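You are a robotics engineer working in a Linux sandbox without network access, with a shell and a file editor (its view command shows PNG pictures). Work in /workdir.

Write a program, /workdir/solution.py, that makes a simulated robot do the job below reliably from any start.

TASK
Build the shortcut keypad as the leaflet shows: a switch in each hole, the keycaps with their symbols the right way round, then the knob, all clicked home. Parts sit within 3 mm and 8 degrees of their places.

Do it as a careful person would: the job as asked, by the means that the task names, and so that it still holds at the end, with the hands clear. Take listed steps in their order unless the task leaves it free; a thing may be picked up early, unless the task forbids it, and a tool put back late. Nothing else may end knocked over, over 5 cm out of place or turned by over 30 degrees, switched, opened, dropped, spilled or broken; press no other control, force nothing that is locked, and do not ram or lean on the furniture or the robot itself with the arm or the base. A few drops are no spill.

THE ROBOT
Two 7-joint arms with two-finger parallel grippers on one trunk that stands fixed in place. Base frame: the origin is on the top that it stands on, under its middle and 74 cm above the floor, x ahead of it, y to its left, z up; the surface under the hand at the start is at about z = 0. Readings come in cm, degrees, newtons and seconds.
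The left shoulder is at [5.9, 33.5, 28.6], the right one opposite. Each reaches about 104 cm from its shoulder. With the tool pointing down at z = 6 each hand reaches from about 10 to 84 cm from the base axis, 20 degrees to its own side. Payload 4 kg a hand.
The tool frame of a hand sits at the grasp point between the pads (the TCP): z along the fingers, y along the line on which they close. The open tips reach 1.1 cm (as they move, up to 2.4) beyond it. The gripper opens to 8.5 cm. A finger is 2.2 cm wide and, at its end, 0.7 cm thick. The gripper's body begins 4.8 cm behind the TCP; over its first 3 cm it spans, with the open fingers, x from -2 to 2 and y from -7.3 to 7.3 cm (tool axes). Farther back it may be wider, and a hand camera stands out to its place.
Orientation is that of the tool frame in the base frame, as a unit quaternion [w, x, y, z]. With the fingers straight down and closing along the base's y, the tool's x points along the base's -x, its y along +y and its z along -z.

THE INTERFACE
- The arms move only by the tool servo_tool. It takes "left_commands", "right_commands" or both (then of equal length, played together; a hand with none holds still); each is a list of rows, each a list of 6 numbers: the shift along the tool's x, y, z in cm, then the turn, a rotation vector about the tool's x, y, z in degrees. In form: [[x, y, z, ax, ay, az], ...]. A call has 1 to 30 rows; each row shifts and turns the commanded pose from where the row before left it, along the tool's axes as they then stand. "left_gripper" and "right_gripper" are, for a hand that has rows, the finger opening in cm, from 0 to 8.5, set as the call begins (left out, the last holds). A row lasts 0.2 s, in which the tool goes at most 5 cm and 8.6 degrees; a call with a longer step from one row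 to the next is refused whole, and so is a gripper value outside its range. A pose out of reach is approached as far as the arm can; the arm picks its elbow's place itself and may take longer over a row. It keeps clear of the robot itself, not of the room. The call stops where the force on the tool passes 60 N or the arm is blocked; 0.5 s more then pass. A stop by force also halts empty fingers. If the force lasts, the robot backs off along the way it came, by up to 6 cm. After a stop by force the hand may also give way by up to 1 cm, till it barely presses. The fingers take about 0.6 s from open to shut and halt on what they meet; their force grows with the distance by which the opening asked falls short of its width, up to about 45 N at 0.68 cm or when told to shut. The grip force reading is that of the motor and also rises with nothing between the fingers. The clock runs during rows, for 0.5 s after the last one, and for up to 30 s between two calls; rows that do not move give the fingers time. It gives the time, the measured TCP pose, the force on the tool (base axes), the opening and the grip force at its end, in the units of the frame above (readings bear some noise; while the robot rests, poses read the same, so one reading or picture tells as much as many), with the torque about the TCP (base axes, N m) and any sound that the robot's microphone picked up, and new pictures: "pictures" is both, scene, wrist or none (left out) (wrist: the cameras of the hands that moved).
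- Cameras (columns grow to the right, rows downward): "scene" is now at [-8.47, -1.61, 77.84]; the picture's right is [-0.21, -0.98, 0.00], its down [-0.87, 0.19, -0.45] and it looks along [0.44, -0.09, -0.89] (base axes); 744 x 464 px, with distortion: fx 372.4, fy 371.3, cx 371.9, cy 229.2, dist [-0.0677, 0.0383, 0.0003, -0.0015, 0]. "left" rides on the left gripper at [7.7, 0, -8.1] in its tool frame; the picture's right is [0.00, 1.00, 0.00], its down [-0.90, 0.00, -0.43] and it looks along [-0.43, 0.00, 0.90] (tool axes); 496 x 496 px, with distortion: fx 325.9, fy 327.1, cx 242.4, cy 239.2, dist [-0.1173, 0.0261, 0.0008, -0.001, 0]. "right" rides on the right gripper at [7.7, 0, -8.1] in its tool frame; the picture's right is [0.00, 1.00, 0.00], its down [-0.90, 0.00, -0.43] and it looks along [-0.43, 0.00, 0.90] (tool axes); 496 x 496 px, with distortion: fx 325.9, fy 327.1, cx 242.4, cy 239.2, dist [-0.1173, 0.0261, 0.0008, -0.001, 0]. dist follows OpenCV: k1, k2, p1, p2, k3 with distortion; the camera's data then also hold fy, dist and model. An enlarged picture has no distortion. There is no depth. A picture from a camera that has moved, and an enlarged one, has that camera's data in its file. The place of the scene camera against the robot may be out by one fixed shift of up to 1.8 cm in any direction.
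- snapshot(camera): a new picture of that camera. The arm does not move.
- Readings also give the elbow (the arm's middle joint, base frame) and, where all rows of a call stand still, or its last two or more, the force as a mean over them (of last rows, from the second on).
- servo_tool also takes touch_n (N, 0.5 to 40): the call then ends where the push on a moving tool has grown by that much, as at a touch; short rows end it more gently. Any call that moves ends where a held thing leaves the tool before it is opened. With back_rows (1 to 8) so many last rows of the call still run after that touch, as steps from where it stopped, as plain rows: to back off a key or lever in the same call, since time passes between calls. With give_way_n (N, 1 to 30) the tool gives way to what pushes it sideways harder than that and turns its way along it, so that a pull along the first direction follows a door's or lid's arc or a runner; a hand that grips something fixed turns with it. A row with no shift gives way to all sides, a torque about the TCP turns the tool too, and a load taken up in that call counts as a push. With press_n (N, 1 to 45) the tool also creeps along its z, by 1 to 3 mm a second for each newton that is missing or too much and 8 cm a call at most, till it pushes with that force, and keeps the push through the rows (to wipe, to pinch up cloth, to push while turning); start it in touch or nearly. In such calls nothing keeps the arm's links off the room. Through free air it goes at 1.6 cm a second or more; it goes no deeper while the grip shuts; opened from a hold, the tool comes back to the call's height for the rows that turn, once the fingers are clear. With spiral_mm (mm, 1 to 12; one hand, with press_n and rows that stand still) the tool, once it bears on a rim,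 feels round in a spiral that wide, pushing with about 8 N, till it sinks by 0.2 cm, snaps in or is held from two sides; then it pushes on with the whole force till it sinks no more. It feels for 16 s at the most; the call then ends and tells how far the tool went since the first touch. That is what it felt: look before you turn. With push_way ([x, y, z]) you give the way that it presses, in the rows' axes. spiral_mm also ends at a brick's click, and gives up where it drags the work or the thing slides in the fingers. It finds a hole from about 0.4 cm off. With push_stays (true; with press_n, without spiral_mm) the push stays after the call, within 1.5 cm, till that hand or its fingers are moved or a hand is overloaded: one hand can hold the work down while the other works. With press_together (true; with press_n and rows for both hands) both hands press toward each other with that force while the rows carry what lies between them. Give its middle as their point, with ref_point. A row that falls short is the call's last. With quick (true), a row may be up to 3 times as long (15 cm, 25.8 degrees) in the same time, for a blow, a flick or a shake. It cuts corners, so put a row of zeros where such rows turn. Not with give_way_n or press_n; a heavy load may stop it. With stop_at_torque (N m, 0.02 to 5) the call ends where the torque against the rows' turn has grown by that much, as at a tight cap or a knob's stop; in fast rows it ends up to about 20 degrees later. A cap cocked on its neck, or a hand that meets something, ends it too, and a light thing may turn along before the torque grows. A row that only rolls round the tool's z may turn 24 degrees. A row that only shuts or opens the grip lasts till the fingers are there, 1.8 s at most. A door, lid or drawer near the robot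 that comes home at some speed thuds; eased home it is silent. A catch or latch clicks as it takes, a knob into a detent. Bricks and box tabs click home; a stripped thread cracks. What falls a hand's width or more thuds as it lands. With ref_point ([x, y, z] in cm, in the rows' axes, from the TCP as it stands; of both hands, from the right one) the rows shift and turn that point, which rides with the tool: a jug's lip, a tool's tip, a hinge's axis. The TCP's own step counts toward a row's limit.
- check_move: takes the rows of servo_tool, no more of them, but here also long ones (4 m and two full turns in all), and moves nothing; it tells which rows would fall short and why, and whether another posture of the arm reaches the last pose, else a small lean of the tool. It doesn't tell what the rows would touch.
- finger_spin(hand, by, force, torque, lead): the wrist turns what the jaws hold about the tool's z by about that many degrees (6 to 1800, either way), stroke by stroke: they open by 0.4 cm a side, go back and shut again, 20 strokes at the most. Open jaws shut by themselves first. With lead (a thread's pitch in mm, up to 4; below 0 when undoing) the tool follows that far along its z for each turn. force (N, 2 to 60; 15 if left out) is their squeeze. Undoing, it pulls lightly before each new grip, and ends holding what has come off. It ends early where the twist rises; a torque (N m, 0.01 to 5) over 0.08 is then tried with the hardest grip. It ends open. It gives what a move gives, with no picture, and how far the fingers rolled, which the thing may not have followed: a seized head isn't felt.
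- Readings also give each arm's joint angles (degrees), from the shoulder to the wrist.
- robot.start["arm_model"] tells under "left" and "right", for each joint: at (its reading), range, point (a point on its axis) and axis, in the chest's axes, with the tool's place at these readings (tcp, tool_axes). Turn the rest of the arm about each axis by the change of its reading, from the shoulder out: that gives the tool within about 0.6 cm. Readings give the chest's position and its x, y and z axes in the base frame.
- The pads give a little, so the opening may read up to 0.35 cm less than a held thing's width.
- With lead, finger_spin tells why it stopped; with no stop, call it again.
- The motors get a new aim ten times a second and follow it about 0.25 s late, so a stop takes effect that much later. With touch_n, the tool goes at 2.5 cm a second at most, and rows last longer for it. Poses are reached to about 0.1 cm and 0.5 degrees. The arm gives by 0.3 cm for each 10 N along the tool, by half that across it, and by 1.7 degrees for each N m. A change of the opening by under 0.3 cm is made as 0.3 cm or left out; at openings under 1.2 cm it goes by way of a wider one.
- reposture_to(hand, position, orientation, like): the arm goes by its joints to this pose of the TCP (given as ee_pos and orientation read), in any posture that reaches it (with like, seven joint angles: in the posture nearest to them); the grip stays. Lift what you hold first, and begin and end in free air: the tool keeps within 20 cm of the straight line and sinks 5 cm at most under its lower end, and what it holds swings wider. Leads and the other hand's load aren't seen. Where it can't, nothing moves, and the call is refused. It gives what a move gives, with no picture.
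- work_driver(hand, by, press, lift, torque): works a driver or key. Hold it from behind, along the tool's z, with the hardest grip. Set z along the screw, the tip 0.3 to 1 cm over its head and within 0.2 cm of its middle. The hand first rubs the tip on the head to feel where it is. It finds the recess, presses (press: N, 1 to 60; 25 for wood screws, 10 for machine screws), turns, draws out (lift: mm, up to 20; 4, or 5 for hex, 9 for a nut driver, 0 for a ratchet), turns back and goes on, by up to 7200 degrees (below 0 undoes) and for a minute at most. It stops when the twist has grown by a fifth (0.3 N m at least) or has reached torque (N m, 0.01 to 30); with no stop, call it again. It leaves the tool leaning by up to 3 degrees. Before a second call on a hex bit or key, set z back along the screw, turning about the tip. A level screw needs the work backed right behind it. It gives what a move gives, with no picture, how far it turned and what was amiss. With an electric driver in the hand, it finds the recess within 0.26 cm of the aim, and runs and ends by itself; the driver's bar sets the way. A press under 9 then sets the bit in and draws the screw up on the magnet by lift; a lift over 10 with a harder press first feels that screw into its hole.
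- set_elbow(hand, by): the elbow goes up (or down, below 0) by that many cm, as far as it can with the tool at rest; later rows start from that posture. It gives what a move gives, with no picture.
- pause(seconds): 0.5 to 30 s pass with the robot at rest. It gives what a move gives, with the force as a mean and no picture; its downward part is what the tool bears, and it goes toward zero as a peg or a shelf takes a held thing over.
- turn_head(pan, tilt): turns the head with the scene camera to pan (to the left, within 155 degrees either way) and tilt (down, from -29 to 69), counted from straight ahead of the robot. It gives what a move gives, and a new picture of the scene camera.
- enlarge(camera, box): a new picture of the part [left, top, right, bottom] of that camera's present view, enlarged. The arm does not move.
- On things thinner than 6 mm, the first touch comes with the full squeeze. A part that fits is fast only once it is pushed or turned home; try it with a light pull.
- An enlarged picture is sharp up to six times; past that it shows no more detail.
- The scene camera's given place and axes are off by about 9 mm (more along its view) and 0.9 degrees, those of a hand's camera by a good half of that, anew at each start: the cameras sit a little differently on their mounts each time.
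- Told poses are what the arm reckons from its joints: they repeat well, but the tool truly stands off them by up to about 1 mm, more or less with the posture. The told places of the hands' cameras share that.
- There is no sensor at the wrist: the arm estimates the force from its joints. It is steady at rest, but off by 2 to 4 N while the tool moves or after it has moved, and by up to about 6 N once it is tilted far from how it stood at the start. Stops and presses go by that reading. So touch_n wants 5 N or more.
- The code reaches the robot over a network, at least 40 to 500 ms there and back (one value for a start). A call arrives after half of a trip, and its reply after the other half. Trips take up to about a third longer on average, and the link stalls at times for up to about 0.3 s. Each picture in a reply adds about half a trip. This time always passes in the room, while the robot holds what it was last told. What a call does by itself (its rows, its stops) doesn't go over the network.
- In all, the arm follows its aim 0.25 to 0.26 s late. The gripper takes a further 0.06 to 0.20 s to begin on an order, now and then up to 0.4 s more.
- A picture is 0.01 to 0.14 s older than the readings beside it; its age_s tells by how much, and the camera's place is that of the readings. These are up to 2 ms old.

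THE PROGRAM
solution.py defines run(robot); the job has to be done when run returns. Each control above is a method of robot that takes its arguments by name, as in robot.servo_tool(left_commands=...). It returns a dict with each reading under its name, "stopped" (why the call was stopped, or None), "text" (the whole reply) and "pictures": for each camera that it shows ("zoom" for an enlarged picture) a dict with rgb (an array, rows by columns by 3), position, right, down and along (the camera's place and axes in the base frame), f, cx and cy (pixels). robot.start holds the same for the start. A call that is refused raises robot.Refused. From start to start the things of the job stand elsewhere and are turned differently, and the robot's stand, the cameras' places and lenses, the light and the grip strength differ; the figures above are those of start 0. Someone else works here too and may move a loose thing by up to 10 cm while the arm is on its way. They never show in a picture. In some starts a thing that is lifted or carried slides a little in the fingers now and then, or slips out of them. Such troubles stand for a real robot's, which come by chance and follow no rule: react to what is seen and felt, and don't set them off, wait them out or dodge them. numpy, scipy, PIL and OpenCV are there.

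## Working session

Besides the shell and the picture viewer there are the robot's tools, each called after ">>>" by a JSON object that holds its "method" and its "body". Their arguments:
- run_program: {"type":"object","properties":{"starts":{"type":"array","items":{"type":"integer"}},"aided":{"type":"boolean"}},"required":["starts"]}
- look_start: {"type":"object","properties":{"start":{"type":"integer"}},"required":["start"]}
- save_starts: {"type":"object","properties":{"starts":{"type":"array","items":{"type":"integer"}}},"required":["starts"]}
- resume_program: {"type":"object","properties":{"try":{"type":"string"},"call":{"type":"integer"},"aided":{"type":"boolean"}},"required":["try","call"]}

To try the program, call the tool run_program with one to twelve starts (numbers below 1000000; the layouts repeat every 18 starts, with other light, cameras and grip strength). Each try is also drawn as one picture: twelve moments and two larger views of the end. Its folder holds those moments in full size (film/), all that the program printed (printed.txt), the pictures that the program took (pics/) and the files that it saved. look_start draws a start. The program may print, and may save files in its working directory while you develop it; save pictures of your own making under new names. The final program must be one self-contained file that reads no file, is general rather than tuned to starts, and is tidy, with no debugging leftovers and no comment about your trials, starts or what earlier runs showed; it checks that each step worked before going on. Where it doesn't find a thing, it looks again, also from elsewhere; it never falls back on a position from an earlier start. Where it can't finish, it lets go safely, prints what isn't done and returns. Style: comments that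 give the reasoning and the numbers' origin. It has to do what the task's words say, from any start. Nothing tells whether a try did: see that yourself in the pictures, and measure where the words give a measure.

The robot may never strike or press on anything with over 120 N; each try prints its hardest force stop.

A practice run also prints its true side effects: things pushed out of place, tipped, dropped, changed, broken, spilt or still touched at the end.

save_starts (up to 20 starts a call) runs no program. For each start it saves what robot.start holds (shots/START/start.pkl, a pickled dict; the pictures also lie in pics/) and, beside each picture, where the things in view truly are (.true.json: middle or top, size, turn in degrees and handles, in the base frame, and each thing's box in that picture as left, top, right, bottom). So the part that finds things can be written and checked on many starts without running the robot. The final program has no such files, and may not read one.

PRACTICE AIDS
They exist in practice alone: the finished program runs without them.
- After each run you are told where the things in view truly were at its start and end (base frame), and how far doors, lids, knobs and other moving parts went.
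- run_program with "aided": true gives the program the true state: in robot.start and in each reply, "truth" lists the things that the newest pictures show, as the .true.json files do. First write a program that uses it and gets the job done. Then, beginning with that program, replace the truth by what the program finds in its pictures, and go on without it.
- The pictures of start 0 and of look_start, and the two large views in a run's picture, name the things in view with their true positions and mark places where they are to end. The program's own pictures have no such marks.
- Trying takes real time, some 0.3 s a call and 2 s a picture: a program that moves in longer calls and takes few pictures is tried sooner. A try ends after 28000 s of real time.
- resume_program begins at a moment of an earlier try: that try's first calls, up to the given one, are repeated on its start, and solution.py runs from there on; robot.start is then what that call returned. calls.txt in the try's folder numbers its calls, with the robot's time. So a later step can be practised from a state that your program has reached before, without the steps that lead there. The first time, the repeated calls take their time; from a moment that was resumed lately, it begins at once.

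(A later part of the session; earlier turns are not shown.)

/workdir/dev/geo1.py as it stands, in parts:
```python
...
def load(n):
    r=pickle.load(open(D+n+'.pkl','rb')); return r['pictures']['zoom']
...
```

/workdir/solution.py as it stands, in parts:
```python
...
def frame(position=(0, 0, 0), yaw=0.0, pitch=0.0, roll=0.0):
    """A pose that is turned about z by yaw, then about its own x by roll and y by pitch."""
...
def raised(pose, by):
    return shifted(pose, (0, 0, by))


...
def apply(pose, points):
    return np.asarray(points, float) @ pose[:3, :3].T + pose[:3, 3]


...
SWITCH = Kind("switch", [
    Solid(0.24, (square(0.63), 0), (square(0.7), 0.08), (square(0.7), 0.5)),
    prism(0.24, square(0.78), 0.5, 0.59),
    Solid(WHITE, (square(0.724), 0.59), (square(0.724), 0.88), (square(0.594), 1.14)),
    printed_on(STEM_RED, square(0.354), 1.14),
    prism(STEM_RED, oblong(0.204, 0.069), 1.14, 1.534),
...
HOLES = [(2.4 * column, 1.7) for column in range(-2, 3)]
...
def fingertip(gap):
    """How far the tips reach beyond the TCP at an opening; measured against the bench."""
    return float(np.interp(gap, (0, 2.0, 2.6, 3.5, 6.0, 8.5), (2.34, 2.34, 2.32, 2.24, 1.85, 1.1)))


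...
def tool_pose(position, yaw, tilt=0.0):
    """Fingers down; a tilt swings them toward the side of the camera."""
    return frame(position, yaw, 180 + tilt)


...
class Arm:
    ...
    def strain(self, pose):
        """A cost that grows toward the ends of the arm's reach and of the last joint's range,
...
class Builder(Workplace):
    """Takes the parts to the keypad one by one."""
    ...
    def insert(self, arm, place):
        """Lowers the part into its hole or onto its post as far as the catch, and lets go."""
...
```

>>> {"method": "run_program", "body": {"starts": [72000,72181,72362,72543,72724,72905,73086,73267,73448,73629,73810,73991]}}

```text
start 72000: the program ran to its end; ended at 958 s after 764 calls; force stops 0; side effects: none; picture: runs/039_start72000/film.png
truly, at the start (base frame, cm): shortcut keypad middle [23.8, 0.8, 1.5], turned 93.0 degrees; key mechanism middle [24.6, 13.2, 0.8], turned -131.0 degrees; key mechanism middle [41.3, 22.2, 0.8], turned -110.0 degrees; key mechanism middle [36.6, 8.7, 0.8], turned -99.0 degrees; key mechanism middle [30.4, 18.4, 0.8], turned 95.0 degrees; key mechanism middle [7.3, 14.6, 0.8], turned 55.0 degrees; key mechanism middle [24.7, 22.3, 0.8], turned 50.0 degrees; key mechanism middle [11.2, 14.9, 0.8], turned -124.0 degrees; key mechanism middle [39.6, 14.4, 0.8], turned -4.0 degrees; key mechanism middle [27.9, 35.8, 0.8], turned -140.0 degrees; red keycap middle [36.6, -21.3, 0.6], turned -140.0 degrees; green keycap middle [23.3, -24.2, 0.6], turned 91.0 degrees; yellow keycap middle [33.1, -10.2, 0.6], turned 1.0 degrees; black keycap middle [32.5, -0.5, 0.6], turned -78.0 degrees; blue keycap middle [37.0, 0.6, 0.6], turned -71.0 degrees; white keycap middle [48.2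, -19.1, 0.6], turned 148.0 degrees
truly, at the end (base frame, cm): shortcut keypad middle [23.8, 0.8, 1.5], turned 93.0 degrees; key mechanism middle [21.9, 5.5, 1.9], turned -87.0 degrees; key mechanism middle [22.0, 3.1, 1.9], turned -87.0 degrees; key mechanism middle [25.8, -3.9, 1.9], turned 93.0 degrees; key mechanism middle [22.4, -4.1, 1.9], turned 3.0 degrees; key mechanism middle [25.4, 3.3, 1.9], turned -177.0 degrees; red keycap middle [22.4, -4.1, 2.9], turned -177.0 degrees; green keycap middle [22.2, -1.7, 2.9], turned 93.0 degrees; yellow keycap middle [22.1, 0.7, 2.9], turned -87.0 degrees; black keycap middle [22.0, 3.1, 2.9], turned -87.0 degrees; blue keycap middle [21.9, 5.5, 2.9], turned 93.0 degrees; white keycap middle [25.8, -3.9, 2.9], turned 93.0 degrees; orange keycap middle [25.6, -1.5, 2.9], turned 3.0 degrees; purple keycap middle [25.5, 0.9, 2.9], turned -177.0 degrees; teal keycap middle [25.4, 3.3, 2.9], turned 93.0 degrees; volume knob middle [25.2, 6.2, 2.8], turned -113.0 degrees

start 72181: the program ran to its end; ended at 1133 s after 845 calls; force stops 0; side effects: none; picture: runs/039_start72181/film.png
truly, at the start (base frame, cm): shortcut keypad middle [43.5, -5.2, 1.5], turned -3.0 degrees; key mechanism middle [43.6, 5.7, 0.8], turned 117.0 degrees; key mechanism middle [44.2, -23.0, 0.8], turned -117.0 degrees; key mechanism middle [38.3, -12.7, 0.8], turned -179.0 degrees; key mechanism middle [53.3, -12.6, 0.8], turned -47.0 degrees; key mechanism middle [17.1, -10.0, 0.8], turned 138.0 degrees; key mechanism middle [26.7, 0.4, 0.8], turned 43.0 degrees; key mechanism middle [15.5, 9.8, 0.8], turned -69.0 degrees; key mechanism middle [14.4, -15.2, 0.8], turned 44.0 degrees; key mechanism middle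 [38.3, 4.7, 0.8], turned 43.0 degrees; red keycap middle [67.0, -15.2, 0.6], turned -22.0 degrees; green keycap middle [76.7, -6.7, 0.6], turned 82.0 degrees; yellow keycap middle [67.7, 1.9, 0.6], turned -67.0 degrees; black keycap middle [53.8, -7.8, 0.6], turned 65.0 degrees; blue keycap middle [54.6, -2.9, 0.6], turned 77.0 degrees; white keycap middle [72.9, 12.8, 0.6], turned -94.0 degrees
truly, at the end (base frame, cm): shortcut keypad middle [36.5, -5.1, 1.5], turned -3.0 degrees; key mechanism middle [34.2, -3.2, 1.9], turned 87.0 degrees; key mechanism middle [36.6, -3.4, 1.9], turned -93.0 degrees; key mechanism middle [31.8, -3.1, 1.9], turned 177.0 degrees; key mechanism middle [31.6, -6.5, 1.9], turned -3.0 degrees; key mechanism middle [36.4, -6.8, 1.9], turned 177.0 degrees; key mechanism middle [41.4, -3.6, 1.9], turned 87.0 degrees; key mechanism middle [34.0, -6.6, 1.9], turned -93.0 degrees; key mechanism middle [38.8, -6.9, 1.9], turned 87.0 degrees; key mechanism middle [39.0, -3.5, 1.9], turned 87.0 degrees; red keycap middle [31.8, -3.1, 2.9], turned -3.0 degrees; green keycap middle [34.2, -3.2, 2.9], turned -3.0 degrees; yellow keycap middle [36.6, -3.4, 2.9], turned -3.0 degrees; black keycap middle [39.0, -3.5, 2.9], turned 87.0 degrees; blue keycap middle [41.4, -3.6, 2.9], turned -3.0 degrees; white keycap middle [31.6, -6.5, 2.9], turned 177.0 degrees

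start 72362: the program ran to its end; ended at 1144 s after 922 calls; force stops 0; side effects: none; picture: runs/039_start72362/film.png
truly, at the start (base frame, cm): shortcut keypad middle [50.1, -8.1, 1.5], turned 6.0 degrees; key mechanism middle [32.8, -7.4, 0.8], turned 4.0 degrees; key mechanism middle [39.1, -13.8, 0.8], turned 157.0 degrees; key mechanism middle [20.8, -16.3, 0.8], turned -81.0 degrees; key mechanism middle [47.4, 3.9, 0.8], turned 176.0 degrees; key mechanism middle [42.9, 7.3, 0.8], turned -92.0 degrees; key mechanism middle [28.3, -10.8, 0.8], turned -165.0 degrees; key mechanism middle [54.7, 0.8, 0.8], turned -40.0 degrees; key mechanism middle [29.5, -0.7, 0.8], turned -142.0 degrees; key mechanism middle [27.9, -5.3, 0.8], turned 87.0 degrees; red keycap middle [63.3, 3.0, 0.6], turned -59.0 degrees; green keycap middle [76.6, -16.4, 0.6], turned 167.0 degrees; yellow keycap middle [68.5, -0.9, 0.6], turned -17.0 degrees; black keycap middle [50.3, -29.0, 0.6], turned 151.0 degrees; blue keycap middle [61.6, -18.5, 0.6], turned -51.0 degrees; white keycap middle [75.3, -9.1, 0.6], turned -64.0 degrees
truly, at the end (base frame, cm): shortcut keypad middle [58.6, -11.5, 1.5], turned 7.0 degrees; key mechanism middle [53.6, -10.4, 1.9], turned 7.0 degrees; key mechanism middle [54.0, -13.8, 1.9], turned -173.0 degrees; key mechanism middle [40.6, -14.5, 0.8], turned -75.0 degrees; key mechanism middle [56.0, -10.1, 1.9], turned -173.0 degrees; key mechanism middle [58.8, -13.2, 1.9], turned -83.0 degrees; key mechanism middle [58.4, -9.8, 1.9], turned -173.0 degrees; key mechanism middle [56.4, -13.5, 1.9], turned -173.0 degrees; red keycap middle [63.3, 3.0, 0.6], turned -59.0 degrees; green keycap middle [76.6, -16.4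, 0.6], turned 167.0 degrees; yellow keycap middle [68.5, -0.9, 0.6], turned -17.0 degrees; black keycap middle [50.3, -29.0, 0.6], turned 151.0 degrees; blue keycap middle [61.6, -18.5, 0.6], turned -51.0 degrees; white keycap middle [75.3, -9.1, 0.6], turned -64.0 degrees; orange keycap middle [52.5, 7.3, 0.6], turned 124.0 degrees; purple keycap middle [71.2, -8.4, 0.6], turned -134.0 degrees
The switch needs another go: the left arm finds no way.
The switch needs another go: the left arm finds no way.
The switch needs another go: the left arm finds no way.
The switch needs another go: the left arm finds no way.
The switch needs another go: the left arm finds no way.
The switch needs another go: the left arm finds no way.
The switch needs another go: the left arm finds no way.
The switch needs another go: the left arm finds no way.
The switch needs another go: the left arm finds no way.
The switch needs another go: the left arm finds no way.
The switch needs another go: the left arm finds no way.
The switch needs another go: the left arm finds no way.
The switch needs another go: the left arm finds no way.
The switch needs another go: the left arm finds no way.
The switch needs another go: the left arm finds no way.
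The switch needs another go: the left arm finds no way.
The switch needs another go: the left arm finds no way.
The switch needs another go: the left arm finds no way.
The switch needs another go: the left arm finds no way.
The switch needs another go: the left arm finds no way.
Stopped because the switch could not be fitted. Not fitted: switch 9, red keycap, green keycap, yellow keycap, black keycap, blue keycap, white keycap, orange keycap, purple keycap, teal keycap, knob.

start 72543: the program ran to its end; ended at 1145 s after 791 calls; force stops 0; side effects: none; picture: runs/039_start72543/film.png
truly, at the start (base frame, cm): shortcut keypad middle [41.6, -10.8, 1.5], turned 66.0 degrees; key mechanism middle [48.0, 4.9, 0.8], turned -74.0 degrees; key mechanism middle [28.7, 1.6, 0.8], turned -98.0 degrees; key mechanism middle [43.8, 10.3, 0.8], turned -39.0 degrees; key mechanism middle [56.0, -18.2, 0.8], turned 124.0 degrees; key mechanism middle [21.6, -2.3, 0.8], turned -76.0 degrees; key mechanism middle [33.7, 14.3, 0.8], turned -149.0 degrees; key mechanism middle [62.1, 12.1, 0.8], turned 11.0 degrees; key mechanism middle [24.9, 10.6, 0.8], turned -53.0 degrees; key mechanism middle [30.9, -21.6, 0.8], turned 83.0 degrees; red keycap middle [63.4, -13.0, 0.6], turned -42.0 degrees; green keycap middle [62.7, -19.5, 0.6], turned 85.0 degrees; yellow keycap middle [54.8, -7.3, 0.6], turned 11.0 degrees; black keycap middle [61.5, -3.6, 0.6], turned 8.0 degrees; blue keycap middle [52.2, -12.7, 0.6], turned 158.0 degrees; white keycap middle [78.7, 1.6, 0.6], turned 68.0 degrees
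truly, at the end (base frame, cm): shortcut keypad middle [41.6, -10.8, 1.5], turned 66.0 degrees; key mechanism middle [41.0, -7.9, 1.9], turned -24.0 degrees; key mechanism middle [39.1, -12.3, 1.9], turned -114.0 degrees; key mechanism middle [38.1, -14.5, 1.9], turned -24.0 degrees; key mechanism middle [44.1, -9.3, 1.9], turned 156.0 degrees; key mechanism middle [42.0, -5.7, 1.9], turned -24.0 degrees; key mechanism middle [43.2, -11.5, 1.9], turned 156.0 degrees; key mechanism middle [41.2, -15.9, 1.9], turned 66.0 degrees; key mechanism middle [40.0, -10.1, 1.9], turned -24.0 degrees; key mechanism middle [42.2, -13.7, 1.9], turned 66.0 degrees; red keycap middle [38.1, -14.5, 2.9], turned -24.0 degrees; green keycap middle [39.1, -12.3, 2.9], turned 66.0 degrees; yellow keycap middle [40.0, -10.1, 2.9], turned 66.0 degrees; black keycap middle [41.0, -7.9, 2.9], turned -24.0 degrees; blue keycap middle [42.0, -5.7, 2.9], turned 66.0 degrees; white keycap middle [41.2, -15.9, 2.9], turned 66.0 degrees

start 72724: the program ran to its end; ended at 1150 s after 821 calls; force stops 0; side effects: none; picture: runs/039_start72724/film.png
truly, at the start (base frame, cm): shortcut keypad middle [29.3, -8.8, 1.5], turned 25.0 degrees; key mechanism middle [13.9, -5.2, 0.8], turned 157.0 degrees; key mechanism middle [16.1, -9.5, 0.8], turned -69.0 degrees; key mechanism middle [39.2, 1.8, 0.8], turned -44.0 degrees; key mechanism middle [27.7, 3.2, 0.8], turned -152.0 degrees; key mechanism middle [15.1, -17.5, 0.8], turned 38.0 degrees; key mechanism middle [8.9, -4.1, 0.8], turned 117.0 degrees; key mechanism middle [6.3, -20.7, 0.8], turned 93.0 degrees; key mechanism middle [28.3, 8.1, 0.8], turned 33.0 degrees; key mechanism middle [34.6, -21.5,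 0.8], turned -129.0 degrees; red keycap middle [61.5, -12.1, 0.6], turned 27.0 degrees; green keycap middle [54.3, -28.9, 0.6], turned 153.0 degrees; yellow keycap middle [40.9, -9.8, 0.6], turned 145.0 degrees; black keycap middle [46.5, -24.5, 0.6], turned -73.0 degrees; blue keycap middle [44.1, -3.6, 0.6], turned 13.0 degrees; white keycap middle [55.5, -2.2, 0.6], turned 134.0 degrees
truly, at the end (base frame, cm): shortcut keypad middle [29.3, -8.7, 1.5], turned 25.0 degrees; key mechanism middle [27.9, -11.3, 1.9], turned -155.0 degrees; key mechanism middle [30.8, -6.2, 1.9], turned -65.0 degrees; key mechanism middle [26.4, -8.2, 1.9], turned -65.0 degrees; key mechanism middle [24.3, -9.2, 1.9], turned -155.0 degrees; key mechanism middle [25.7, -12.3, 1.9], turned 25.0 degrees; key mechanism middle [32.2, -9.2, 1.9], turned -65.0 degrees; key mechanism middle [30.1, -10.3, 1.9], turned 115.0 degrees; key mechanism middle [32.9, -5.1, 1.9], turned 25.0 degrees; key mechanism middle [28.6, -7.2, 1.9], turned -155.0 degrees; red keycap middle [24.3, -9.2, 2.9], turned 26.0 degrees; green keycap middle [26.4, -8.2, 2.9], turned 25.0 degrees; yellow keycap middle [28.6, -7.2, 2.9], turned -155.0 degrees; black keycap middle [30.8, -6.2, 2.9], turned -65.0 degrees; blue keycap middle [32.9, -5.1, 2.9], turned 25.0 degrees; white keycap middle [25.7, -12.3, 2.9], turned -155.0 degrees
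The switch needs another go: the part has slipped out of the left hand.

start 72905: the program ran to its end; ended at 988 s after 775 calls; force stops 0; side effects: none; picture: runs/039_start72905/film.png
truly, at the start (base frame, cm): shortcut keypad middle [41.5, -1.3, 1.5], turned 15.0 degrees; key mechanism middle [27.5, -16.3, 0.8], turned -114.0 degrees; key mechanism middle [21.1, -1.7, 0.8], turned 11.0 degrees; key mechanism middle [39.3, 15.3, 0.8], turned -151.0 degrees; key mechanism middle [26.6, -1.3, 0.8], turned 130.0 degrees; key mechanism middle [43.0, -11.4, 0.8], turned 39.0 degrees; key mechanism middle [23.5, 9.5, 0.8], turned -100.0 degrees; key mechanism middle [39.6, 10.0, 0.8], turned -5.0 degrees; key mechanism middle [24.0, -12.0, 0.8], turned -24.0 degrees; key mechanism middle [48.4, -15.0, 0.8], turned 69.0 degrees; red keycap middle [68.1, -7.6, 0.6], turned -77.0 degrees; green keycap middle [72.3, -3.1, 0.6], turned 30.0 degrees; yellow keycap middle [62.2, 5.4, 0.6], turned 179.0 degrees; black keycap middle [44.5, -18.0, 0.6], turned 111.0 degrees; blue keycap middle [56.7, -13.5, 0.6], turned 18.0 degrees; white keycap middle [78.2, -5.8, 0.6], turned 76.0 degrees
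truly, at the end (base frame, cm): shortcut keypad middle [41.5, -1.3, 1.5], turned 14.0 degrees; key mechanism middle [41.9, -2.9, 1.9], turned -76.0 degrees; key mechanism middle [44.3, -2.3, 1.9], turned -76.0 degrees; key mechanism middle [43.4, 1.0, 1.9], turned 104.0 degrees; key mechanism middle [41.1, 0.4, 1.9], turned 14.0 degrees; key mechanism middle [45.7, 1.6, 1.9], turned -76.0 degrees; key mechanism middle [39.6, -3.5, 1.9], turned 15.0 degrees; key mechanism middle [37.3, -4.1, 1.9], turned 104.0 degrees; red keycap middle [36.4, -0.8, 2.9], turned -75.0 degrees; green keycap middle [38.8, -0.2, 2.9], turned 14.0 degrees; yellow keycap middle [41.1, 0.4, 2.9], turned -165.0 degrees; black keycap middle [43.4, 1.0, 2.9], turned 104.0 degrees; blue keycap middle [45.7, 1.6, 2.9], turned 14.0 degrees; white keycap middle [37.3, -4.1, 2.9], turned 14.0 degrees; orange keycap middle [39.6, -3.5, 2.9], turned -165.0 degrees; purple keycap middle [41.9, -2.9, 2.9], turned 15.0 degrees

start 73086: the program ran to its end; ended at 1102 s after 840 calls; force stops 0; side effects: none; picture: runs/039_start73086/film.png
truly, at the start (base frame, cm): shortcut keypad middle [48.0, -5.5, 1.5], turned 0.0 degrees; key mechanism middle [27.2, -3.8, 0.8], turned 139.0 degrees; key mechanism middle [35.3, -10.6, 0.8], turned 94.0 degrees; key mechanism middle [32.8, -23.5, 0.8], turned 177.0 degrees; key mechanism middle [37.7, 6.1, 0.8], turned -53.0 degrees; key mechanism middle [37.0, -7.3, 0.8], turned -89.0 degrees; key mechanism middle [32.1, -6.7, 0.8], turned -36.0 degrees; key mechanism middle [41.6, 2.3, 0.8], turned 81.0 degrees; key mechanism middle [29.7, -17.6, 0.8], turned -126.0 degrees; key mechanism middle [18.1, 1.6, 0.8], turned -20.0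 degrees; red keycap middle [75.0, -6.0, 0.6], turned 58.0 degrees; green keycap middle [79.8, -4.4, 0.6], turned -101.0 degrees; yellow keycap middle [74.4, -0.2, 0.6], turned -122.0 degrees; black keycap middle [60.4, -16.0, 0.6], turned 147.0 degrees; blue keycap middle [51.1, 12.4, 0.6], turned -50.0 degrees; white keycap middle [65.5, 7.5, 0.6], turned 170.0 degrees
truly, at the end (base frame, cm): shortcut keypad middle [48.1, -5.5, 1.5], turned 0.0 degrees; key mechanism middle [52.9, -3.7, 1.9], turned -180.0 degrees; key mechanism middle [45.7, -7.2, 1.9], turned 90.0 degrees; key mechanism middle [43.3, -3.8, 1.9], turned -180.0 degrees; key mechanism middle [50.5, -7.2, 1.9], turned -90.0 degrees; key mechanism middle [43.3, -7.2, 1.9], turned -90.0 degrees; key mechanism middle [48.1, -3.8, 1.9], turned 1.0 degrees; key mechanism middle [48.1, -7.2, 1.9], turned -90.0 degrees; key mechanism middle [50.5, -3.8, 1.9], turned 0.0 degrees; red keycap middle [43.3, -3.8, 2.9], turned 90.0 degrees; green keycap middle [45.7, -3.8, 2.9], turned 0.0 degrees; yellow keycap middle [48.1, -3.8, 2.9], turned -179.0 degrees; black keycap middle [50.5, -3.8, 2.9], turned -179.0 degrees; blue keycap middle [52.9, -3.7, 2.9], turned 0.0 degrees; white keycap middle [43.3, -7.2, 2.9], turned -179.0 degrees; orange keycap middle [45.7, -7.2, 2.9], turned -179.0 degrees
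The switch needs another go: the fingers did not get the switch.

start 73267: the program ran to its end; ended at 1239 s after 816 calls; force stops 0; side effects: none; picture: runs/039_start73267/film.png
truly, at the start (base frame, cm): shortcut keypad middle [34.2, -17.3, 1.5], turned -97.0 degrees; key mechanism middle [47.5, 1.4, 0.8], turned 100.0 degrees; key mechanism middle [22.4, -9.2, 0.8], turned 119.0 degrees; key mechanism middle [36.2, -5.5, 0.8], turned 172.0 degrees; key mechanism middle [27.3, -29.7, 0.8], turned -90.0 degrees; key mechanism middle [15.5, -8.4, 0.8], turned -90.0 degrees; key mechanism middle [22.2, -1.6, 0.8], turned 3.0 degrees; key mechanism middle [7.8, 8.3, 0.8], turned -26.0 degrees; key mechanism middle [34.1, -2.1, 0.8], turned 169.0 degrees; key mechanism middle [26.8, 6.0, 0.8], turned -42.0 degrees; red keycap middle [70.9, -10.7, 0.6], turned 169.0 degrees; green keycap middle [59.1, -24.6, 0.6], turned 179.0 degrees; yellow keycap middle [59.4, -0.4, 0.6], turned 114.0 degrees; black keycap middle [41.4, -4.2, 0.6], turned -40.0 degrees; blue keycap middle [41.9, -8.1, 0.6], turned 3.0 degrees; white keycap middle [61.9, -8.0, 0.6], turned -48.0 degrees
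truly, at the end (base frame, cm): shortcut keypad middle [34.0, -24.7, 1.5], turned -98.0 degrees; key mechanism middle [35.4, -27.3, 1.9], turned 82.0 degrees; key mechanism middle [35.0, -29.7, 1.9], turned 82.0 degrees; key mechanism middle [32.4, -24.5, 1.9], turned 172.0 degrees; key mechanism middle [32.7, -22.1, 1.9], turned -98.0 degrees; key mechanism middle [35.7, -24.9, 1.9], turned -8.0 degrees; key mechanism middle [32.0, -26.8, 1.9], turned -8.0 degrees; key mechanism middle [33.0, -19.7, 1.9], turned -8.0 degrees; red keycap middle [36.4, -20.2, 2.9], turned 172.0 degrees; green keycap middle [36.1, -22.6, 2.9], turned -98.0 degrees; yellow keycap middle [35.7, -24.9, 2.9], turned 82.0 degrees; black keycap middle [35.4, -27.3, 2.9], turned -8.0 degrees; blue keycap middle [35.0, -29.7, 2.9], turned -98.0 degrees; white keycap middle [33.0, -19.7, 2.9], turned -98.0 degrees; orange keycap middle [32.7, -22.1, 2.9], turned 82.0 degrees; purple keycap middle [32.4, -24.5, 2.9], turned -8.0 degrees

start 73448: the program ran to its end; ended at 1357 s after 1241 calls; force stops 0; side effects: none; picture: runs/039_start73448/film.png
truly, at the start (base frame, cm): shortcut keypad middle [18.4, -5.8, 1.5], turned 73.0 degrees; key mechanism middle [13.9, 13.1, 0.8], turned 97.0 degrees; key mechanism middle [32.1, 7.1, 0.8], turned -85.0 degrees; key mechanism middle [23.5, 10.2, 0.8], turned -80.0 degrees; key mechanism middle [36.8, 21.5, 0.8], turned 104.0 degrees; key mechanism middle [21.9, 18.3, 0.8], turned 52.0 degrees; key mechanism middle [22.3, 23.0, 0.8], turned 108.0 degrees; key mechanism middle [40.7, 4.9, 0.8], turned 84.0 degrees; key mechanism middle [9.4, 6.6, 0.8], turned -95.0 degrees; key mechanism middle [32.6, 12.0,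 0.8], turned -151.0 degrees; red keycap middle [28.3, -36.4, 0.6], turned -169.0 degrees; green keycap middle [11.8, -28.7, 0.6], turned -82.0 degrees; yellow keycap middle [36.9, -25.1, 0.6], turned -156.0 degrees; black keycap middle [31.4, -10.1, 0.6], turned -102.0 degrees; blue keycap middle [21.4, -22.4, 0.6], turned -133.0 degrees; white keycap middle [28.6, -42.3, 0.6], turned -73.0 degrees
truly, at the end (base frame, cm): shortcut keypad middle [18.4, -5.8, 1.5], turned 73.0 degrees; key mechanism middle [20.0, -6.3, 1.9], turned 73.0 degrees; key mechanism middle [16.0, -7.6, 1.9], turned -107.0 degrees; key mechanism middle [16.8, -5.3, 1.9], turned -107.0 degrees; key mechanism middle [15.3, -9.9, 1.9], turned 73.0 degrees; key mechanism middle [18.6, -10.9, 1.9], turned 73.0 degrees; key mechanism middle [19.3, -8.6, 1.9], turned 73.0 degrees; key mechanism middle [18.2, -0.7, 1.9], turned 73.0 degrees; key mechanism middle [20.7, -4.0, 1.9], turned -107.0 degrees; key mechanism middle [17.5, -3.0, 1.9], turned -107.0 degrees; red keycap middle [15.3, -9.9, 2.9], turned 163.0 degrees; green keycap middle [16.0, -7.6, 2.9], turned 73.0 degrees; yellow keycap middle [16.8, -5.3, 2.9], turned -107.0 degrees; black keycap middle [17.5, -3.0, 2.9], turned -107.0 degrees; blue keycap middle [18.2, -0.7, 2.9], turned 73.0 degrees; white keycap middle [18.6, -10.9, 2.9], turned -107.0 degrees

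start 73629: the program ran to its end; ended at 866 s after 705 calls; force stops 0; side effects: none; picture: runs/039_start73629/film.png
truly, at the start (base frame, cm): shortcut keypad middle [21.6, -4.3, 1.5], turned -47.0 degrees; key mechanism middle [35.0, -6.3, 0.8], turned 102.0 degrees; key mechanism middle [42.3, 3.2, 0.8], turned 157.0 degrees; key mechanism middle [36.6, -10.0, 0.8], turned -172.0 degrees; key mechanism middle [21.9, 25.4, 0.8], turned -48.0 degrees; key mechanism middle [36.3, 10.8, 0.8], turned -74.0 degrees; key mechanism middle [8.7, 6.1, 0.8], turned 172.0 degrees; key mechanism middle [33.0, 4.0, 0.8], turned 96.0 degrees; key mechanism middle [38.0, 0.0, 0.8], turned -142.0 degrees; key mechanism middle [23.5, 11.1, 0.8], turned 165.0 degrees; red keycap middle [17.4, -26.8, 0.6], turned 49.0 degrees; green keycap middle [30.4, -30.5, 0.6], turned 60.0 degrees; yellow keycap middle [41.4, -14.7, 0.6], turned -173.0 degrees; black keycap middle [17.1, -20.4, 0.6], turned -29.0 degrees; blue keycap middle [15.8, -15.5, 0.6], turned -97.0 degrees; white keycap middle [45.4, -28.1, 0.6], turned -37.0 degrees
truly, at the end (base frame, cm): shortcut keypad middle [21.6, -4.3, 1.5], turned -47.0 degrees; key mechanism middle [26.1, -6.6, 1.9], turned -137.0 degrees; key mechanism middle [22.0, -7.2, 1.9], turned 133.0 degrees; key mechanism middle [17.1, -2.0, 1.9], turned 133.0 degrees; red keycap middle [19.6, 0.4, 2.9], turned 43.0 degrees; green keycap middle [21.2, -1.4, 2.9], turned -47.0 degrees; yellow keycap middle [22.8, -3.1, 2.9], turned 133.0 degrees; black keycap middle [24.5, -4.8, 2.9], turned -47.0 degrees; blue keycap middle [26.1, -6.6, 2.9], turned -47.0 degrees; white keycap middle [17.1, -2.0, 2.9], turned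 -47.0 degrees; orange keycap middle [18.7, -3.7, 2.9], turned 43.0 degrees; purple keycap middle [20.4, -5.4, 2.9], turned -46.0 degrees; teal keycap middle [22.0, -7.2, 2.9], turned -47.0 degrees; volume knob middle [24.0, -9.3, 2.8], turned -67.0 degrees; knurled thumb nut middle [32.5, -47.8, 1.2], turned -90.0 degrees; knurled thumb nut middle [32.5, -53.0, 1.2], turned -90.0 degrees

start 73810: the program ran to its end; ended at 994 s after 750 calls; force stops 0; side effects: none; picture: runs/039_start73810/film.png
truly, at the start (base frame, cm): shortcut keypad middle [47.5, -12.5, 1.5], turned 75.0 degrees; key mechanism middle [56.5, -17.2, 0.8], turned -67.0 degrees; key mechanism middle [56.3, -2.3, 0.8], turned 38.0 degrees; key mechanism middle [26.4, -6.2, 0.8], turned -122.0 degrees; key mechanism middle [42.2, 1.2, 0.8], turned 2.0 degrees; key mechanism middle [37.3, -19.5, 0.8], turned 42.0 degrees; key mechanism middle [44.2, 9.8, 0.8], turned 87.0 degrees; key mechanism middle [34.9, 1.8, 0.8], turned 72.0 degrees; key mechanism middle [23.8, -18.2, 0.8], turned -148.0 degrees; key mechanism middle [31.0, 5.3, 0.8], turned -65.0 degrees; red keycap middle [65.0, -11.3, 0.6], turned 31.0 degrees; green keycap middle [65.1, -15.4, 0.6], turned -135.0 degrees; yellow keycap middle [64.1, 8.8, 0.6], turned -81.0 degrees; black keycap middle [61.1, 4.6, 0.6], turned 142.0 degrees; blue keycap middle [61.7, -6.9, 0.6], turned -3.0 degrees; white keycap middle [71.8, 1.8, 0.6], turned -85.0 degrees
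truly, at the end (base frame, cm): shortcut keypad middle [47.5, -12.5, 1.5], turned 75.0 degrees; key mechanism middle [47.1, -7.4, 1.9], turned 75.0 degrees; key mechanism middle [45.9, -12.1, 1.9], turned -15.0 degrees; key mechanism middle [44.7, -16.7, 1.9], turned 75.0 degrees; key mechanism middle [49.2, -12.9, 1.9], turned 75.0 degrees; key mechanism middle [45.3, -14.4, 1.9], turned 75.0 degrees; key mechanism middle [49.8, -10.6, 1.9], turned -105.0 degrees; key mechanism middle [48.6, -15.2, 1.9], turned -15.0 degrees; red keycap middle [44.7, -16.7, 2.9], turned -15.0 degrees; green keycap middle [45.3, -14.4, 2.9], turned 75.0 degrees; yellow keycap middle [45.9, -12.1, 2.9], turned -105.0 degrees; black keycap middle [46.5, -9.7, 2.9], turned 165.0 degrees; blue keycap middle [47.1, -7.4, 2.9], turned 75.0 degrees; white keycap middle [48.0, -17.6, 2.9], turned -105.0 degrees; orange keycap middle [48.6, -15.2, 2.9], turned 75.0 degrees; purple keycap middle [49.2, -12.9, 2.9], turned -15.0 degrees

start 73991: the program ran to its end; ended at 1160 s after 977 calls; force stops 0; side effects: none; picture: runs/039_start73991/film.png
truly, at the start (base frame, cm): shortcut keypad middle [20.1, 0.2, 1.5], turned 178.0 degrees; key mechanism middle [15.2, -18.5, 0.8], turned -106.0 degrees; key mechanism middle [3.6, 25.4, 0.8], turned -87.0 degrees; key mechanism middle [29.0, 8.2, 0.8], turned -104.0 degrees; key mechanism middle [26.7, 18.5, 0.8], turned -6.0 degrees; key mechanism middle [21.8, 18.1, 0.8], turned -42.0 degrees; key mechanism middle [14.8, 24.1, 0.8], turned -24.0 degrees; key mechanism middle [42.1, 23.2, 0.8], turned -102.0 degrees; key mechanism middle [38.2, 16.5, 0.8], turned 175.0 degrees; key mechanism middle [28.2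, 13.9, 0.8], turned 77.0 degrees; red keycap middle [15.6, -27.4, 0.6], turned -89.0 degrees; green keycap middle [21.9, -23.7, 0.6], turned -7.0 degrees; yellow keycap middle [42.5, -17.7, 0.6], turned -49.0 degrees; black keycap middle [23.9, -9.6, 0.6], turned -82.0 degrees; blue keycap middle [32.2, -11.9, 0.6], turned 15.0 degrees; white keycap middle [45.1, -23.8, 0.6], turned 120.0 degrees
truly, at the end (base frame, cm): shortcut keypad middle [20.1, 0.2, 1.5], turned 177.0 degrees; key mechanism middle [15.3, -1.3, 1.9], turned -93.0 degrees; key mechanism middle [17.8, 2.0, 1.9], turned -93.0 degrees; key mechanism middle [22.4, -1.6, 1.9], turned -93.0 degrees; key mechanism middle [17.7, -1.4, 1.9], turned -3.0 degrees; key mechanism middle [22.6, 1.8, 1.9], turned -3.0 degrees; key mechanism middle [20.2, 1.9, 1.9], turned -3.0 degrees; key mechanism middle [25.0, 1.7, 1.9], turned 177.0 degrees; key mechanism middle [24.8, -1.7, 1.9], turned 177.0 degrees; key mechanism middle [20.0, -1.5, 1.9], turned 87.0 degrees; red keycap middle [24.8, -1.7, 2.9], turned -93.0 degrees; green keycap middle [22.4, -1.6, 2.9], turned 177.0 degrees; yellow keycap middle [20.0, -1.5, 2.9], turned -3.0 degrees; black keycap middle [17.7, -1.4, 2.9], turned -93.0 degrees; blue keycap middle [15.3, -1.3, 2.9], turned 177.0 degrees; white keycap middle [25.0, 1.7, 2.9], turned 177.0 degrees
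The teal keycap needs another go: the part has slipped out of the left hand.
```

View /workdir/runs/039_start72362/film.png

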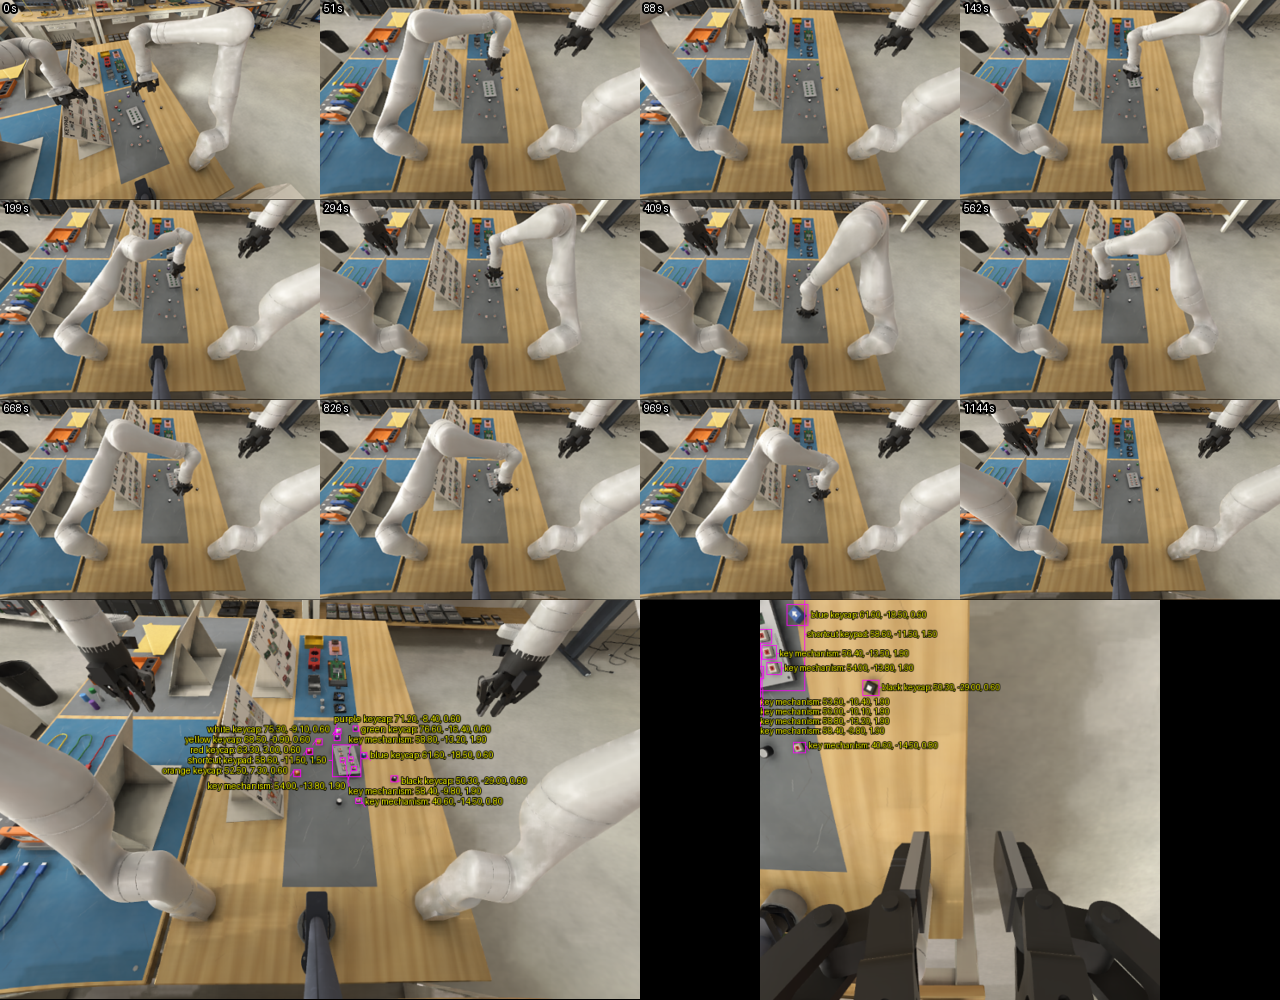

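```bash
cd /workdir && head -3 runs/039_start72362/calls.txt; awk '{print $NF}' runs/039_start72362/calls.txt | uniq -c | tail -150 | awk '{printf "%s×%s ",$2,$1}'; echo; ls runs/039_start72362/pics | grep png | tail -50 | tr '\n' ' '; tail -60 runs/039_start72362/calls.txt | tr '\n' ';'
```

```text
1 1.4 s servo_tool
2 3.8 s servo_tool
3 6.2 s servo_tool
servo_tool×1 pause×1 snapshot×1 check_move×2 servo_tool×1 pause×1 snapshot×1 check_move×2 servo_tool×6 check_move×2 servo_tool×4 check_move×1 servo_tool×1 pause×1 snapshot×1 check_move×2 servo_tool×1 pause×1 snapshot×1 check_move×2 servo_tool×6 check_move×2 servo_tool×4 check_move×1 servo_tool×1 pause×1 snapshot×1 check_move×2 servo_tool×1 pause×1 snapshot×1 check_move×2 servo_tool×6 check_move×2 servo_tool×4 check_move×1 servo_tool×1 pause×1 snapshot×1 check_move×2 servo_tool×1 pause×1 snapshot×1 check_move×2 servo_tool×6 check_move×2 servo_tool×4 check_move×1 servo_tool×1 pause×1 snapshot×1 check_move×2 servo_tool×1 pause×1 snapshot×1 check_move×2 servo_tool×6 check_move×2 servo_tool×4 check_move×1 servo_tool×1 pause×1 snapshot×1 check_move×2 servo_tool×1 pause×1 snapshot×1 check_move×2 servo_tool×6 check_move×2 servo_tool×4 check_move×1 servo_tool×1 pause×1 snapshot×1 check_move×2 servo_tool×1 pause×1 snapshot×1 check_move×2 servo_tool×6 check_move×2 servo_tool×4 check_move×1 servo_tool×1 pause×1 snapshot×1 check_move×2 servo_tool×1 pause×1 snapshot×1 check_move×2 servo_tool×6 check_move×2 servo_tool×4 check_move×1 servo_tool×1 pause×1 snapshot×1 check_move×2 servo_tool×1 pause×1 snapshot×1 check_move×2 servo_tool×6 check_move×2 servo_tool×4 check_move×1 servo_tool×1 pause×1 snapshot×1 check_move×2 servo_tool×1 pause×1 snapshot×1 check_move×2 servo_tool×6 check_move×2 servo_tool×4 check_move×1 servo_tool×1 pause×1 snapshot×1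 check_move×2 servo_tool×1 pause×1 snapshot×1 check_move×2 servo_tool×6 check_move×2 servo_tool×4 check_move×1 servo_tool×1 pause×1 snapshot×1 check_move×2 servo_tool×1 pause×1 snapshot×1 check_move×2 servo_tool×6 check_move×2 servo_tool×4 check_move×1 servo_tool×1 pause×1 snapshot×1 servo_tool×2 check_move×1 servo_tool×1 
491_scene.png 492_zoom.png 493_zoom.png 494_zoom.png 495_zoom.png 496_zoom.png 497_zoom.png 498_zoom.png 499_zoom.png 500_zoom.png 507_left.png 526_left.png 531_left.png 550_left.png 555_left.png 573_left.png 578_left.png 597_left.png 602_left.png 621_left.png 626_left.png 644_left.png 649_left.png 668_left.png 673_left.png 692_left.png 697_left.png 715_left.png 720_left.png 739_left.png 744_left.png 762_left.png 767_left.png 786_left.png 791_left.png 809_left.png 814_left.png 833_left.png 838_left.png 856_left.png 861_left.png 880_left.png 885_left.png 903_left.png 908_left.png 927_left.png 932_left.png 950_left.png 955_left.png 974_left.png 863 1074.1 s check_move;864 1074.2 s check_move;865 1075.2 s servo_tool;866 1080.4 s servo_tool;867 1081.8 s servo_tool;868 1083.0 s servo_tool;869 1083.1 s check_move;870 1084.1 s servo_tool;871 1085.2 s pause;872 1085.3 s snapshot;873 1086.0 s check_move;874 1086.1 s check_move;875 1087.1 s servo_tool;876 1088.2 s pause;877 1088.3 s snapshot;878 1089.2 s check_move;879 1089.3 s check_move;880 1090.3 s servo_tool;881 1095.2 s servo_tool;882 1096.2 s servo_tool;883 1097.8 s servo_tool;884 1098.8 s servo_tool;885 1099.8 s servo_tool;886 1099.9 s check_move;887 1100.0 s check_move;888 1101.0 s servo_tool;889 1105.9 s servo_tool;890 1107.3 s servo_tool;891 1108.5 s servo_tool;892 1108.6 s check_move;893 1109.6 s servo_tool;894 1110.7 s pause;895 1110.8 s snapshot;896 1111.6 s check_move;897 1111.7 s check_move;898 1112.7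 s servo_tool;899 1113.8 s pause;900 1113.9 s snapshot;901 1114.7 s check_move;902 1114.8 s check_move;903 1115.8 s servo_tool;904 1120.9 s servo_tool;905 1121.9 s servo_tool;906 1123.3 s servo_tool;907 1124.3 s servo_tool;908 1125.3 s servo_tool;909 1125.4 s check_move;910 1125.5 s check_move;911 1126.5 s servo_tool;912 1131.6 s servo_tool;913 1133.0 s servo_tool;914 1134.2 s servo_tool;915 1134.3 s check_move;916 1135.3 s servo_tool;917 1136.5 s pause;918 1136.5 s snapshot;919 1138.5 s servo_tool;920 1139.7 s servo_tool;921 1139.8 s check_move;922 1143.6 s servo_tool;
```

```bash
cd /workdir && ls dev shots | tr '\n' ' ' | cut -c1-1500; echo; python - <<'EOF'
import sys,pickle,json,glob,numpy as np
sys.path.insert(0,'.')
import solution as S
st=pickle.load(open('shots/2/start.pkl','rb'))
class R: start=st
b=S.Builder(R())
kp=S.frame((58.6,-11.5,1.6),7)
for arm in b.arms:
    rel=kp@S.tool_pose((*S.HOLES[8],S.SWITCH.seat+S.SWITCH.grip+S.fingertip(0)),180)
    for up in (0,3.3,6):
        p=S.raised(rel,up); print(arm.name,up,'span %.2f'%np.linalg.norm(S.apply(p,(0,0,-S.HAND))-arm.shoulder),arm.strain(p))
f=glob.glob('shots/2/pics/*scene*.true.json')[0]; T=json.load(open(f)); print(str(T)[:600])
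EOF
grep -h " leaflet " runs/0[23]*/log.txt | wc -l
```

```text
dev: base.py brief.py build.py callof.py ed.py ends.py fake.py geo1.py geo2.py geo3.py geo4.py geo5.py geo6.py held_set.py heldstats.py inject_aim.py inject_deaf.py inject_drop.py inject_flip.py inject_green.py inject_probe.py inject_swing.py inject_wedge.py kset.py lib.py mont.py recal.py seq.py showlog.sh spirals.py stats.py story.py stray_set.py survey_test.py t1.py t1a.py t2.py t3.py t4.py t5.py t5b.py t6.py t7.py t8.py tipped_eval.py tipped_set.py  shots: 0 1 10 11 12 13 14 15 16 17 2 3 4 5 6 7 8 9 

left 0 span 72.45 81.79958002081747
left 3.3 span 72.82 inf
left 6 span 73.23 inf
right 0 span 59.47 0
right 3.3 span 59.92 0
right 6 span 60.42 0
{'time_s': 0.0, 'things': [{'name': 'shortcut keypad', 'centre': [50.1, -8.1, 1.5], 'size': [14.4, 8.4, 2.9], 'yaw': 6.0, 'tilt': 0, 'foot_top_z': [0.0, 2.9], 'box': [332, 196, 370, 240]}, {'name': 'key mechanism', 'centre': [32.8, -7.4, 0.8], 'size': [1.6, 1.6, 1.5], 'yaw': 4.0, 'tilt': 0, 'foot_top_z': [0.0, 1.5], 'box': [356, 262, 363, 269]}, {'name': 'key mechanism', 'centre': [39.1, -13.8, 0.8], 'size': [1.6, 1.6, 1.5], 'yaw': 157.0, 'tilt': 0, 'foot_top_z': [0.0, 1.5], 'box': [374, 240, 380, 246]}, {'name': 'key mechanism', 'centre': [20.8, -16.3, 0.8], 'size': [1.6, 1.6, 1.5], 'yaw': -8
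94
```

```bash
cd /workdir && cat dev/fake.py | head -80; echo ------; cat dev/t8.py | head -60; echo ------; for n in $(seq 0 17); do f=$(ls -d runs/0[23]*_start* | while read r; do s=${r##*start}; [ $((s%18)) -eq $n ] && [ -f $r/log.txt ] && grep -q " leaflet " $r/log.txt && echo $r; done | tail -1); echo $n $f $(grep " leaflet " $f/log.txt | tail -1 | cut -c15-40) $(grep "  keypad (" $f/log.txt | tail -1 | cut -c14-60); done
```

```text
exec(open('dev/lib.py').read())
np.set_printoptions(suppress=True,precision=2,linewidth=200)
class Fake:
    class Refused(Exception): pass
    def __init__(s,st): s.start=pickle.load(open(f'shots/{st%18}/start.pkl','rb'))
    def check_move(s,**k): return dict(text='ok')
def builder(run):
    st=int(run.split('start')[1]); b=Builder(Fake(st)); T=open(run+'/log.txt').read()
    b.keypad=cams(run)['K']; a=np.array(re.findall(r'leaflet \[(.*?)\]',T)[-1].split(),float); b.stand=frame((*a[:2],0),a[2]); b.margin=1.2
    S=eval(re.findall(r'survey (.*)',T)[0]); K={k.name[:3]:k for k in KINDS}
    b.loose=[Part(K[n],frame((*p,0),0),s) for n,p,s,t in S]
    kit = [part.middle[:2] for part in b.loose if part.kind]
    hull = cv2.convexHull(np.float32([*kit, *apply(b.keypad, np.c_[square(8), np.zeros(4)])[:, :2]]))
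    b.spots = [spot for spot in plane_grid(frame(b.keypad[:3, 3]), 30, 30, 3)[..., :2].reshape(-1, 2) if cv2.pointPolygonTest(hull, spot.tolist(), False) > 0]
    return b
------
# offline: recalibrate with the pads, then refit all held parts
exec(open('dev/held_set.py').read().split("if __name__")[0])
np.set_printoptions(suppress=True,precision=3,linewidth=200)
ALL=[]
for run in sys.argv[1:]:
    S=held_set(run); C=cams(run); s=pickle.load(open(f'shots/{int(run.split("start")[1])%18}/start.pkl','rb'))
    for h in ('left','right'):
        E=[e for e in S if e['hand']==h]
        if not any(e['kind'] is SWITCH for e in E): continue
        cam=lens(); cam.zero=C[h].zero; SS=[]
        for f in [f for f in sorted(glob.glob(run+f'/pics/*_{h}.png')) if '/000_' not in f][1:6]:
            v=View(loadpic(f[:-4]),cam); v.blockers=[(finger_shape(0),v.told@inverse(View(s['pictures'][h],lens()).told)@tool_of(s,h))]
            LEVEL=0; p=find_keypad(v,C['K'][:3,3],2,[],(1,1,1,5,1,1)); LEVEL=1
            if p is not None: SS.append((v,p))
        K0=frame((*SS[0][1][:2,3],1.6),yaw_of(SS[0][1]))
        calibrate(cam,SS,K0,(2,2,5))
        e=[e for e in E if e['kind'] is SWITCH][0]; v=View(loadpic(e['path']),cam); pads=pad_faces(e['gap'])
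        p,sup=fit_edges(v,pads,slide_onto_edges(v,pads,e['tool'],.5),(.3,.3,0,0,0,0),(5,2.5))
        print('   pads',(inverse(e['tool'])@p)[:3,3],round(sup,2))
        calibrate(cam,SS,K0,(2,2,5),[(v,e['tool'],*match_edges(v,pads,p,2.5))])
        v=View(loadpic(e['path']),cam); p,sup=fit_edges(v,pads,slide_onto_edges(v,pads,e['tool'],.5),(.3,.3,0,0,0,0),(5,2.5))
        print('   pads',(inverse(e['tool'])@p)[:3,3],round(sup,2))
        for e in E: ALL.append({**{k:e[k] for k in ('run','i','tool','held','gap','path','hand')},'kind':e['kind'].name,'cam':(cam.mount,cam.tint,cam.zero)})
pickle.dump(ALL,open('tmp/held.pkl','wb'))
------
0 runs/021_start18 [ 49.3 15.5 257.9] [0.77 (23.81 0.85 1.60 | 93.3 -0.0 0.0)
1 runs/034_start1 [51.5 18.8 0.4] [0.78, 0 (43.49 -5.21 1.60 | -2.7 -0.0 0.0)
2 runs/028_start2 [55.1 13. 4.5] [0.79, 0 (50.11 -8.08 1.60 | 5.5 -0.0 0.0)
3 runs/038_start37623 [ 57.2 20.3 360.6] [0.78 (41.61 -10.82 1.60 | 65.7 -0.0 0.0)
4 runs/027_start4 [44.8 14.4 2.6] [0.77, 0 (29.33 -8.76 1.60 | 25.2 -0.0 0.0)
5 runs/030_start5 [50.4 19.8 -2.7] [0.78, 0 (41.58 -1.32 1.60 | 14.5 -0.0 0.0)
6 runs/026_start24 [ 49.7 17.5 359.5] [0.78 (47.89 -5.53 1.60 | -0.1 -0.0 0.0)
7 runs/021_start25 [ 42.8 15.8 350. ] [0.74 (34.19 -17.26 1.60 | -96.9 -0.0 0.0)
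8 runs/028_start8 [ 45.8 0.2 267. ] [0.76 (17.53 -13.60 1.60 | 72.6 -0.0 0.0)
9 runs/028_start9 [ 50.7 -6.2 270.9] [0.76 (21.63 -4.26 1.60 | -46.6 -0.0 0.0)
10 runs/026_start28 [53.3 16.2 6.3] [0.79, 0 (47.58 -12.44 1.60 | 75.0 -0.0 0.0)
11 runs/030_start11 [ 47.9 9.8 269.8] [0.77 (20.06 0.23 1.60 | 177.5 -0.0 0.0)
12 runs/026_start30 [43.6 19. 6.2] [0.78, 0 (44.03 -6.77 1.60 | -87.4 -0.0 0.0)
13 runs/034_start13 [48.4 19.5 -3.6] [0.77, 0 (48.20 -16.14 1.60 | 83.9 -0.0 0.0)
14 runs/027_start14 [41.7 16.3 1.1] [0.77, 0 (45.20 -5.73 1.60 | 91.5 -0.0 0.0)
15 runs/025_start15 [ 51.4 21.5 356.4] [0.77 (50.01 -4.95 1.60 | 76.5 -0.0 0.0)
16 runs/020_start16 [44. 19.1 9.8] [0.72, 0 (43.26 -10.71 1.60 | 57.6 -0.0 0.0)
17 runs/038_start54917 [57.9 17.3 2.1] [0.79, 0 (46.03 -4.56 1.60 | -5.7 -0.0 0.0)
```

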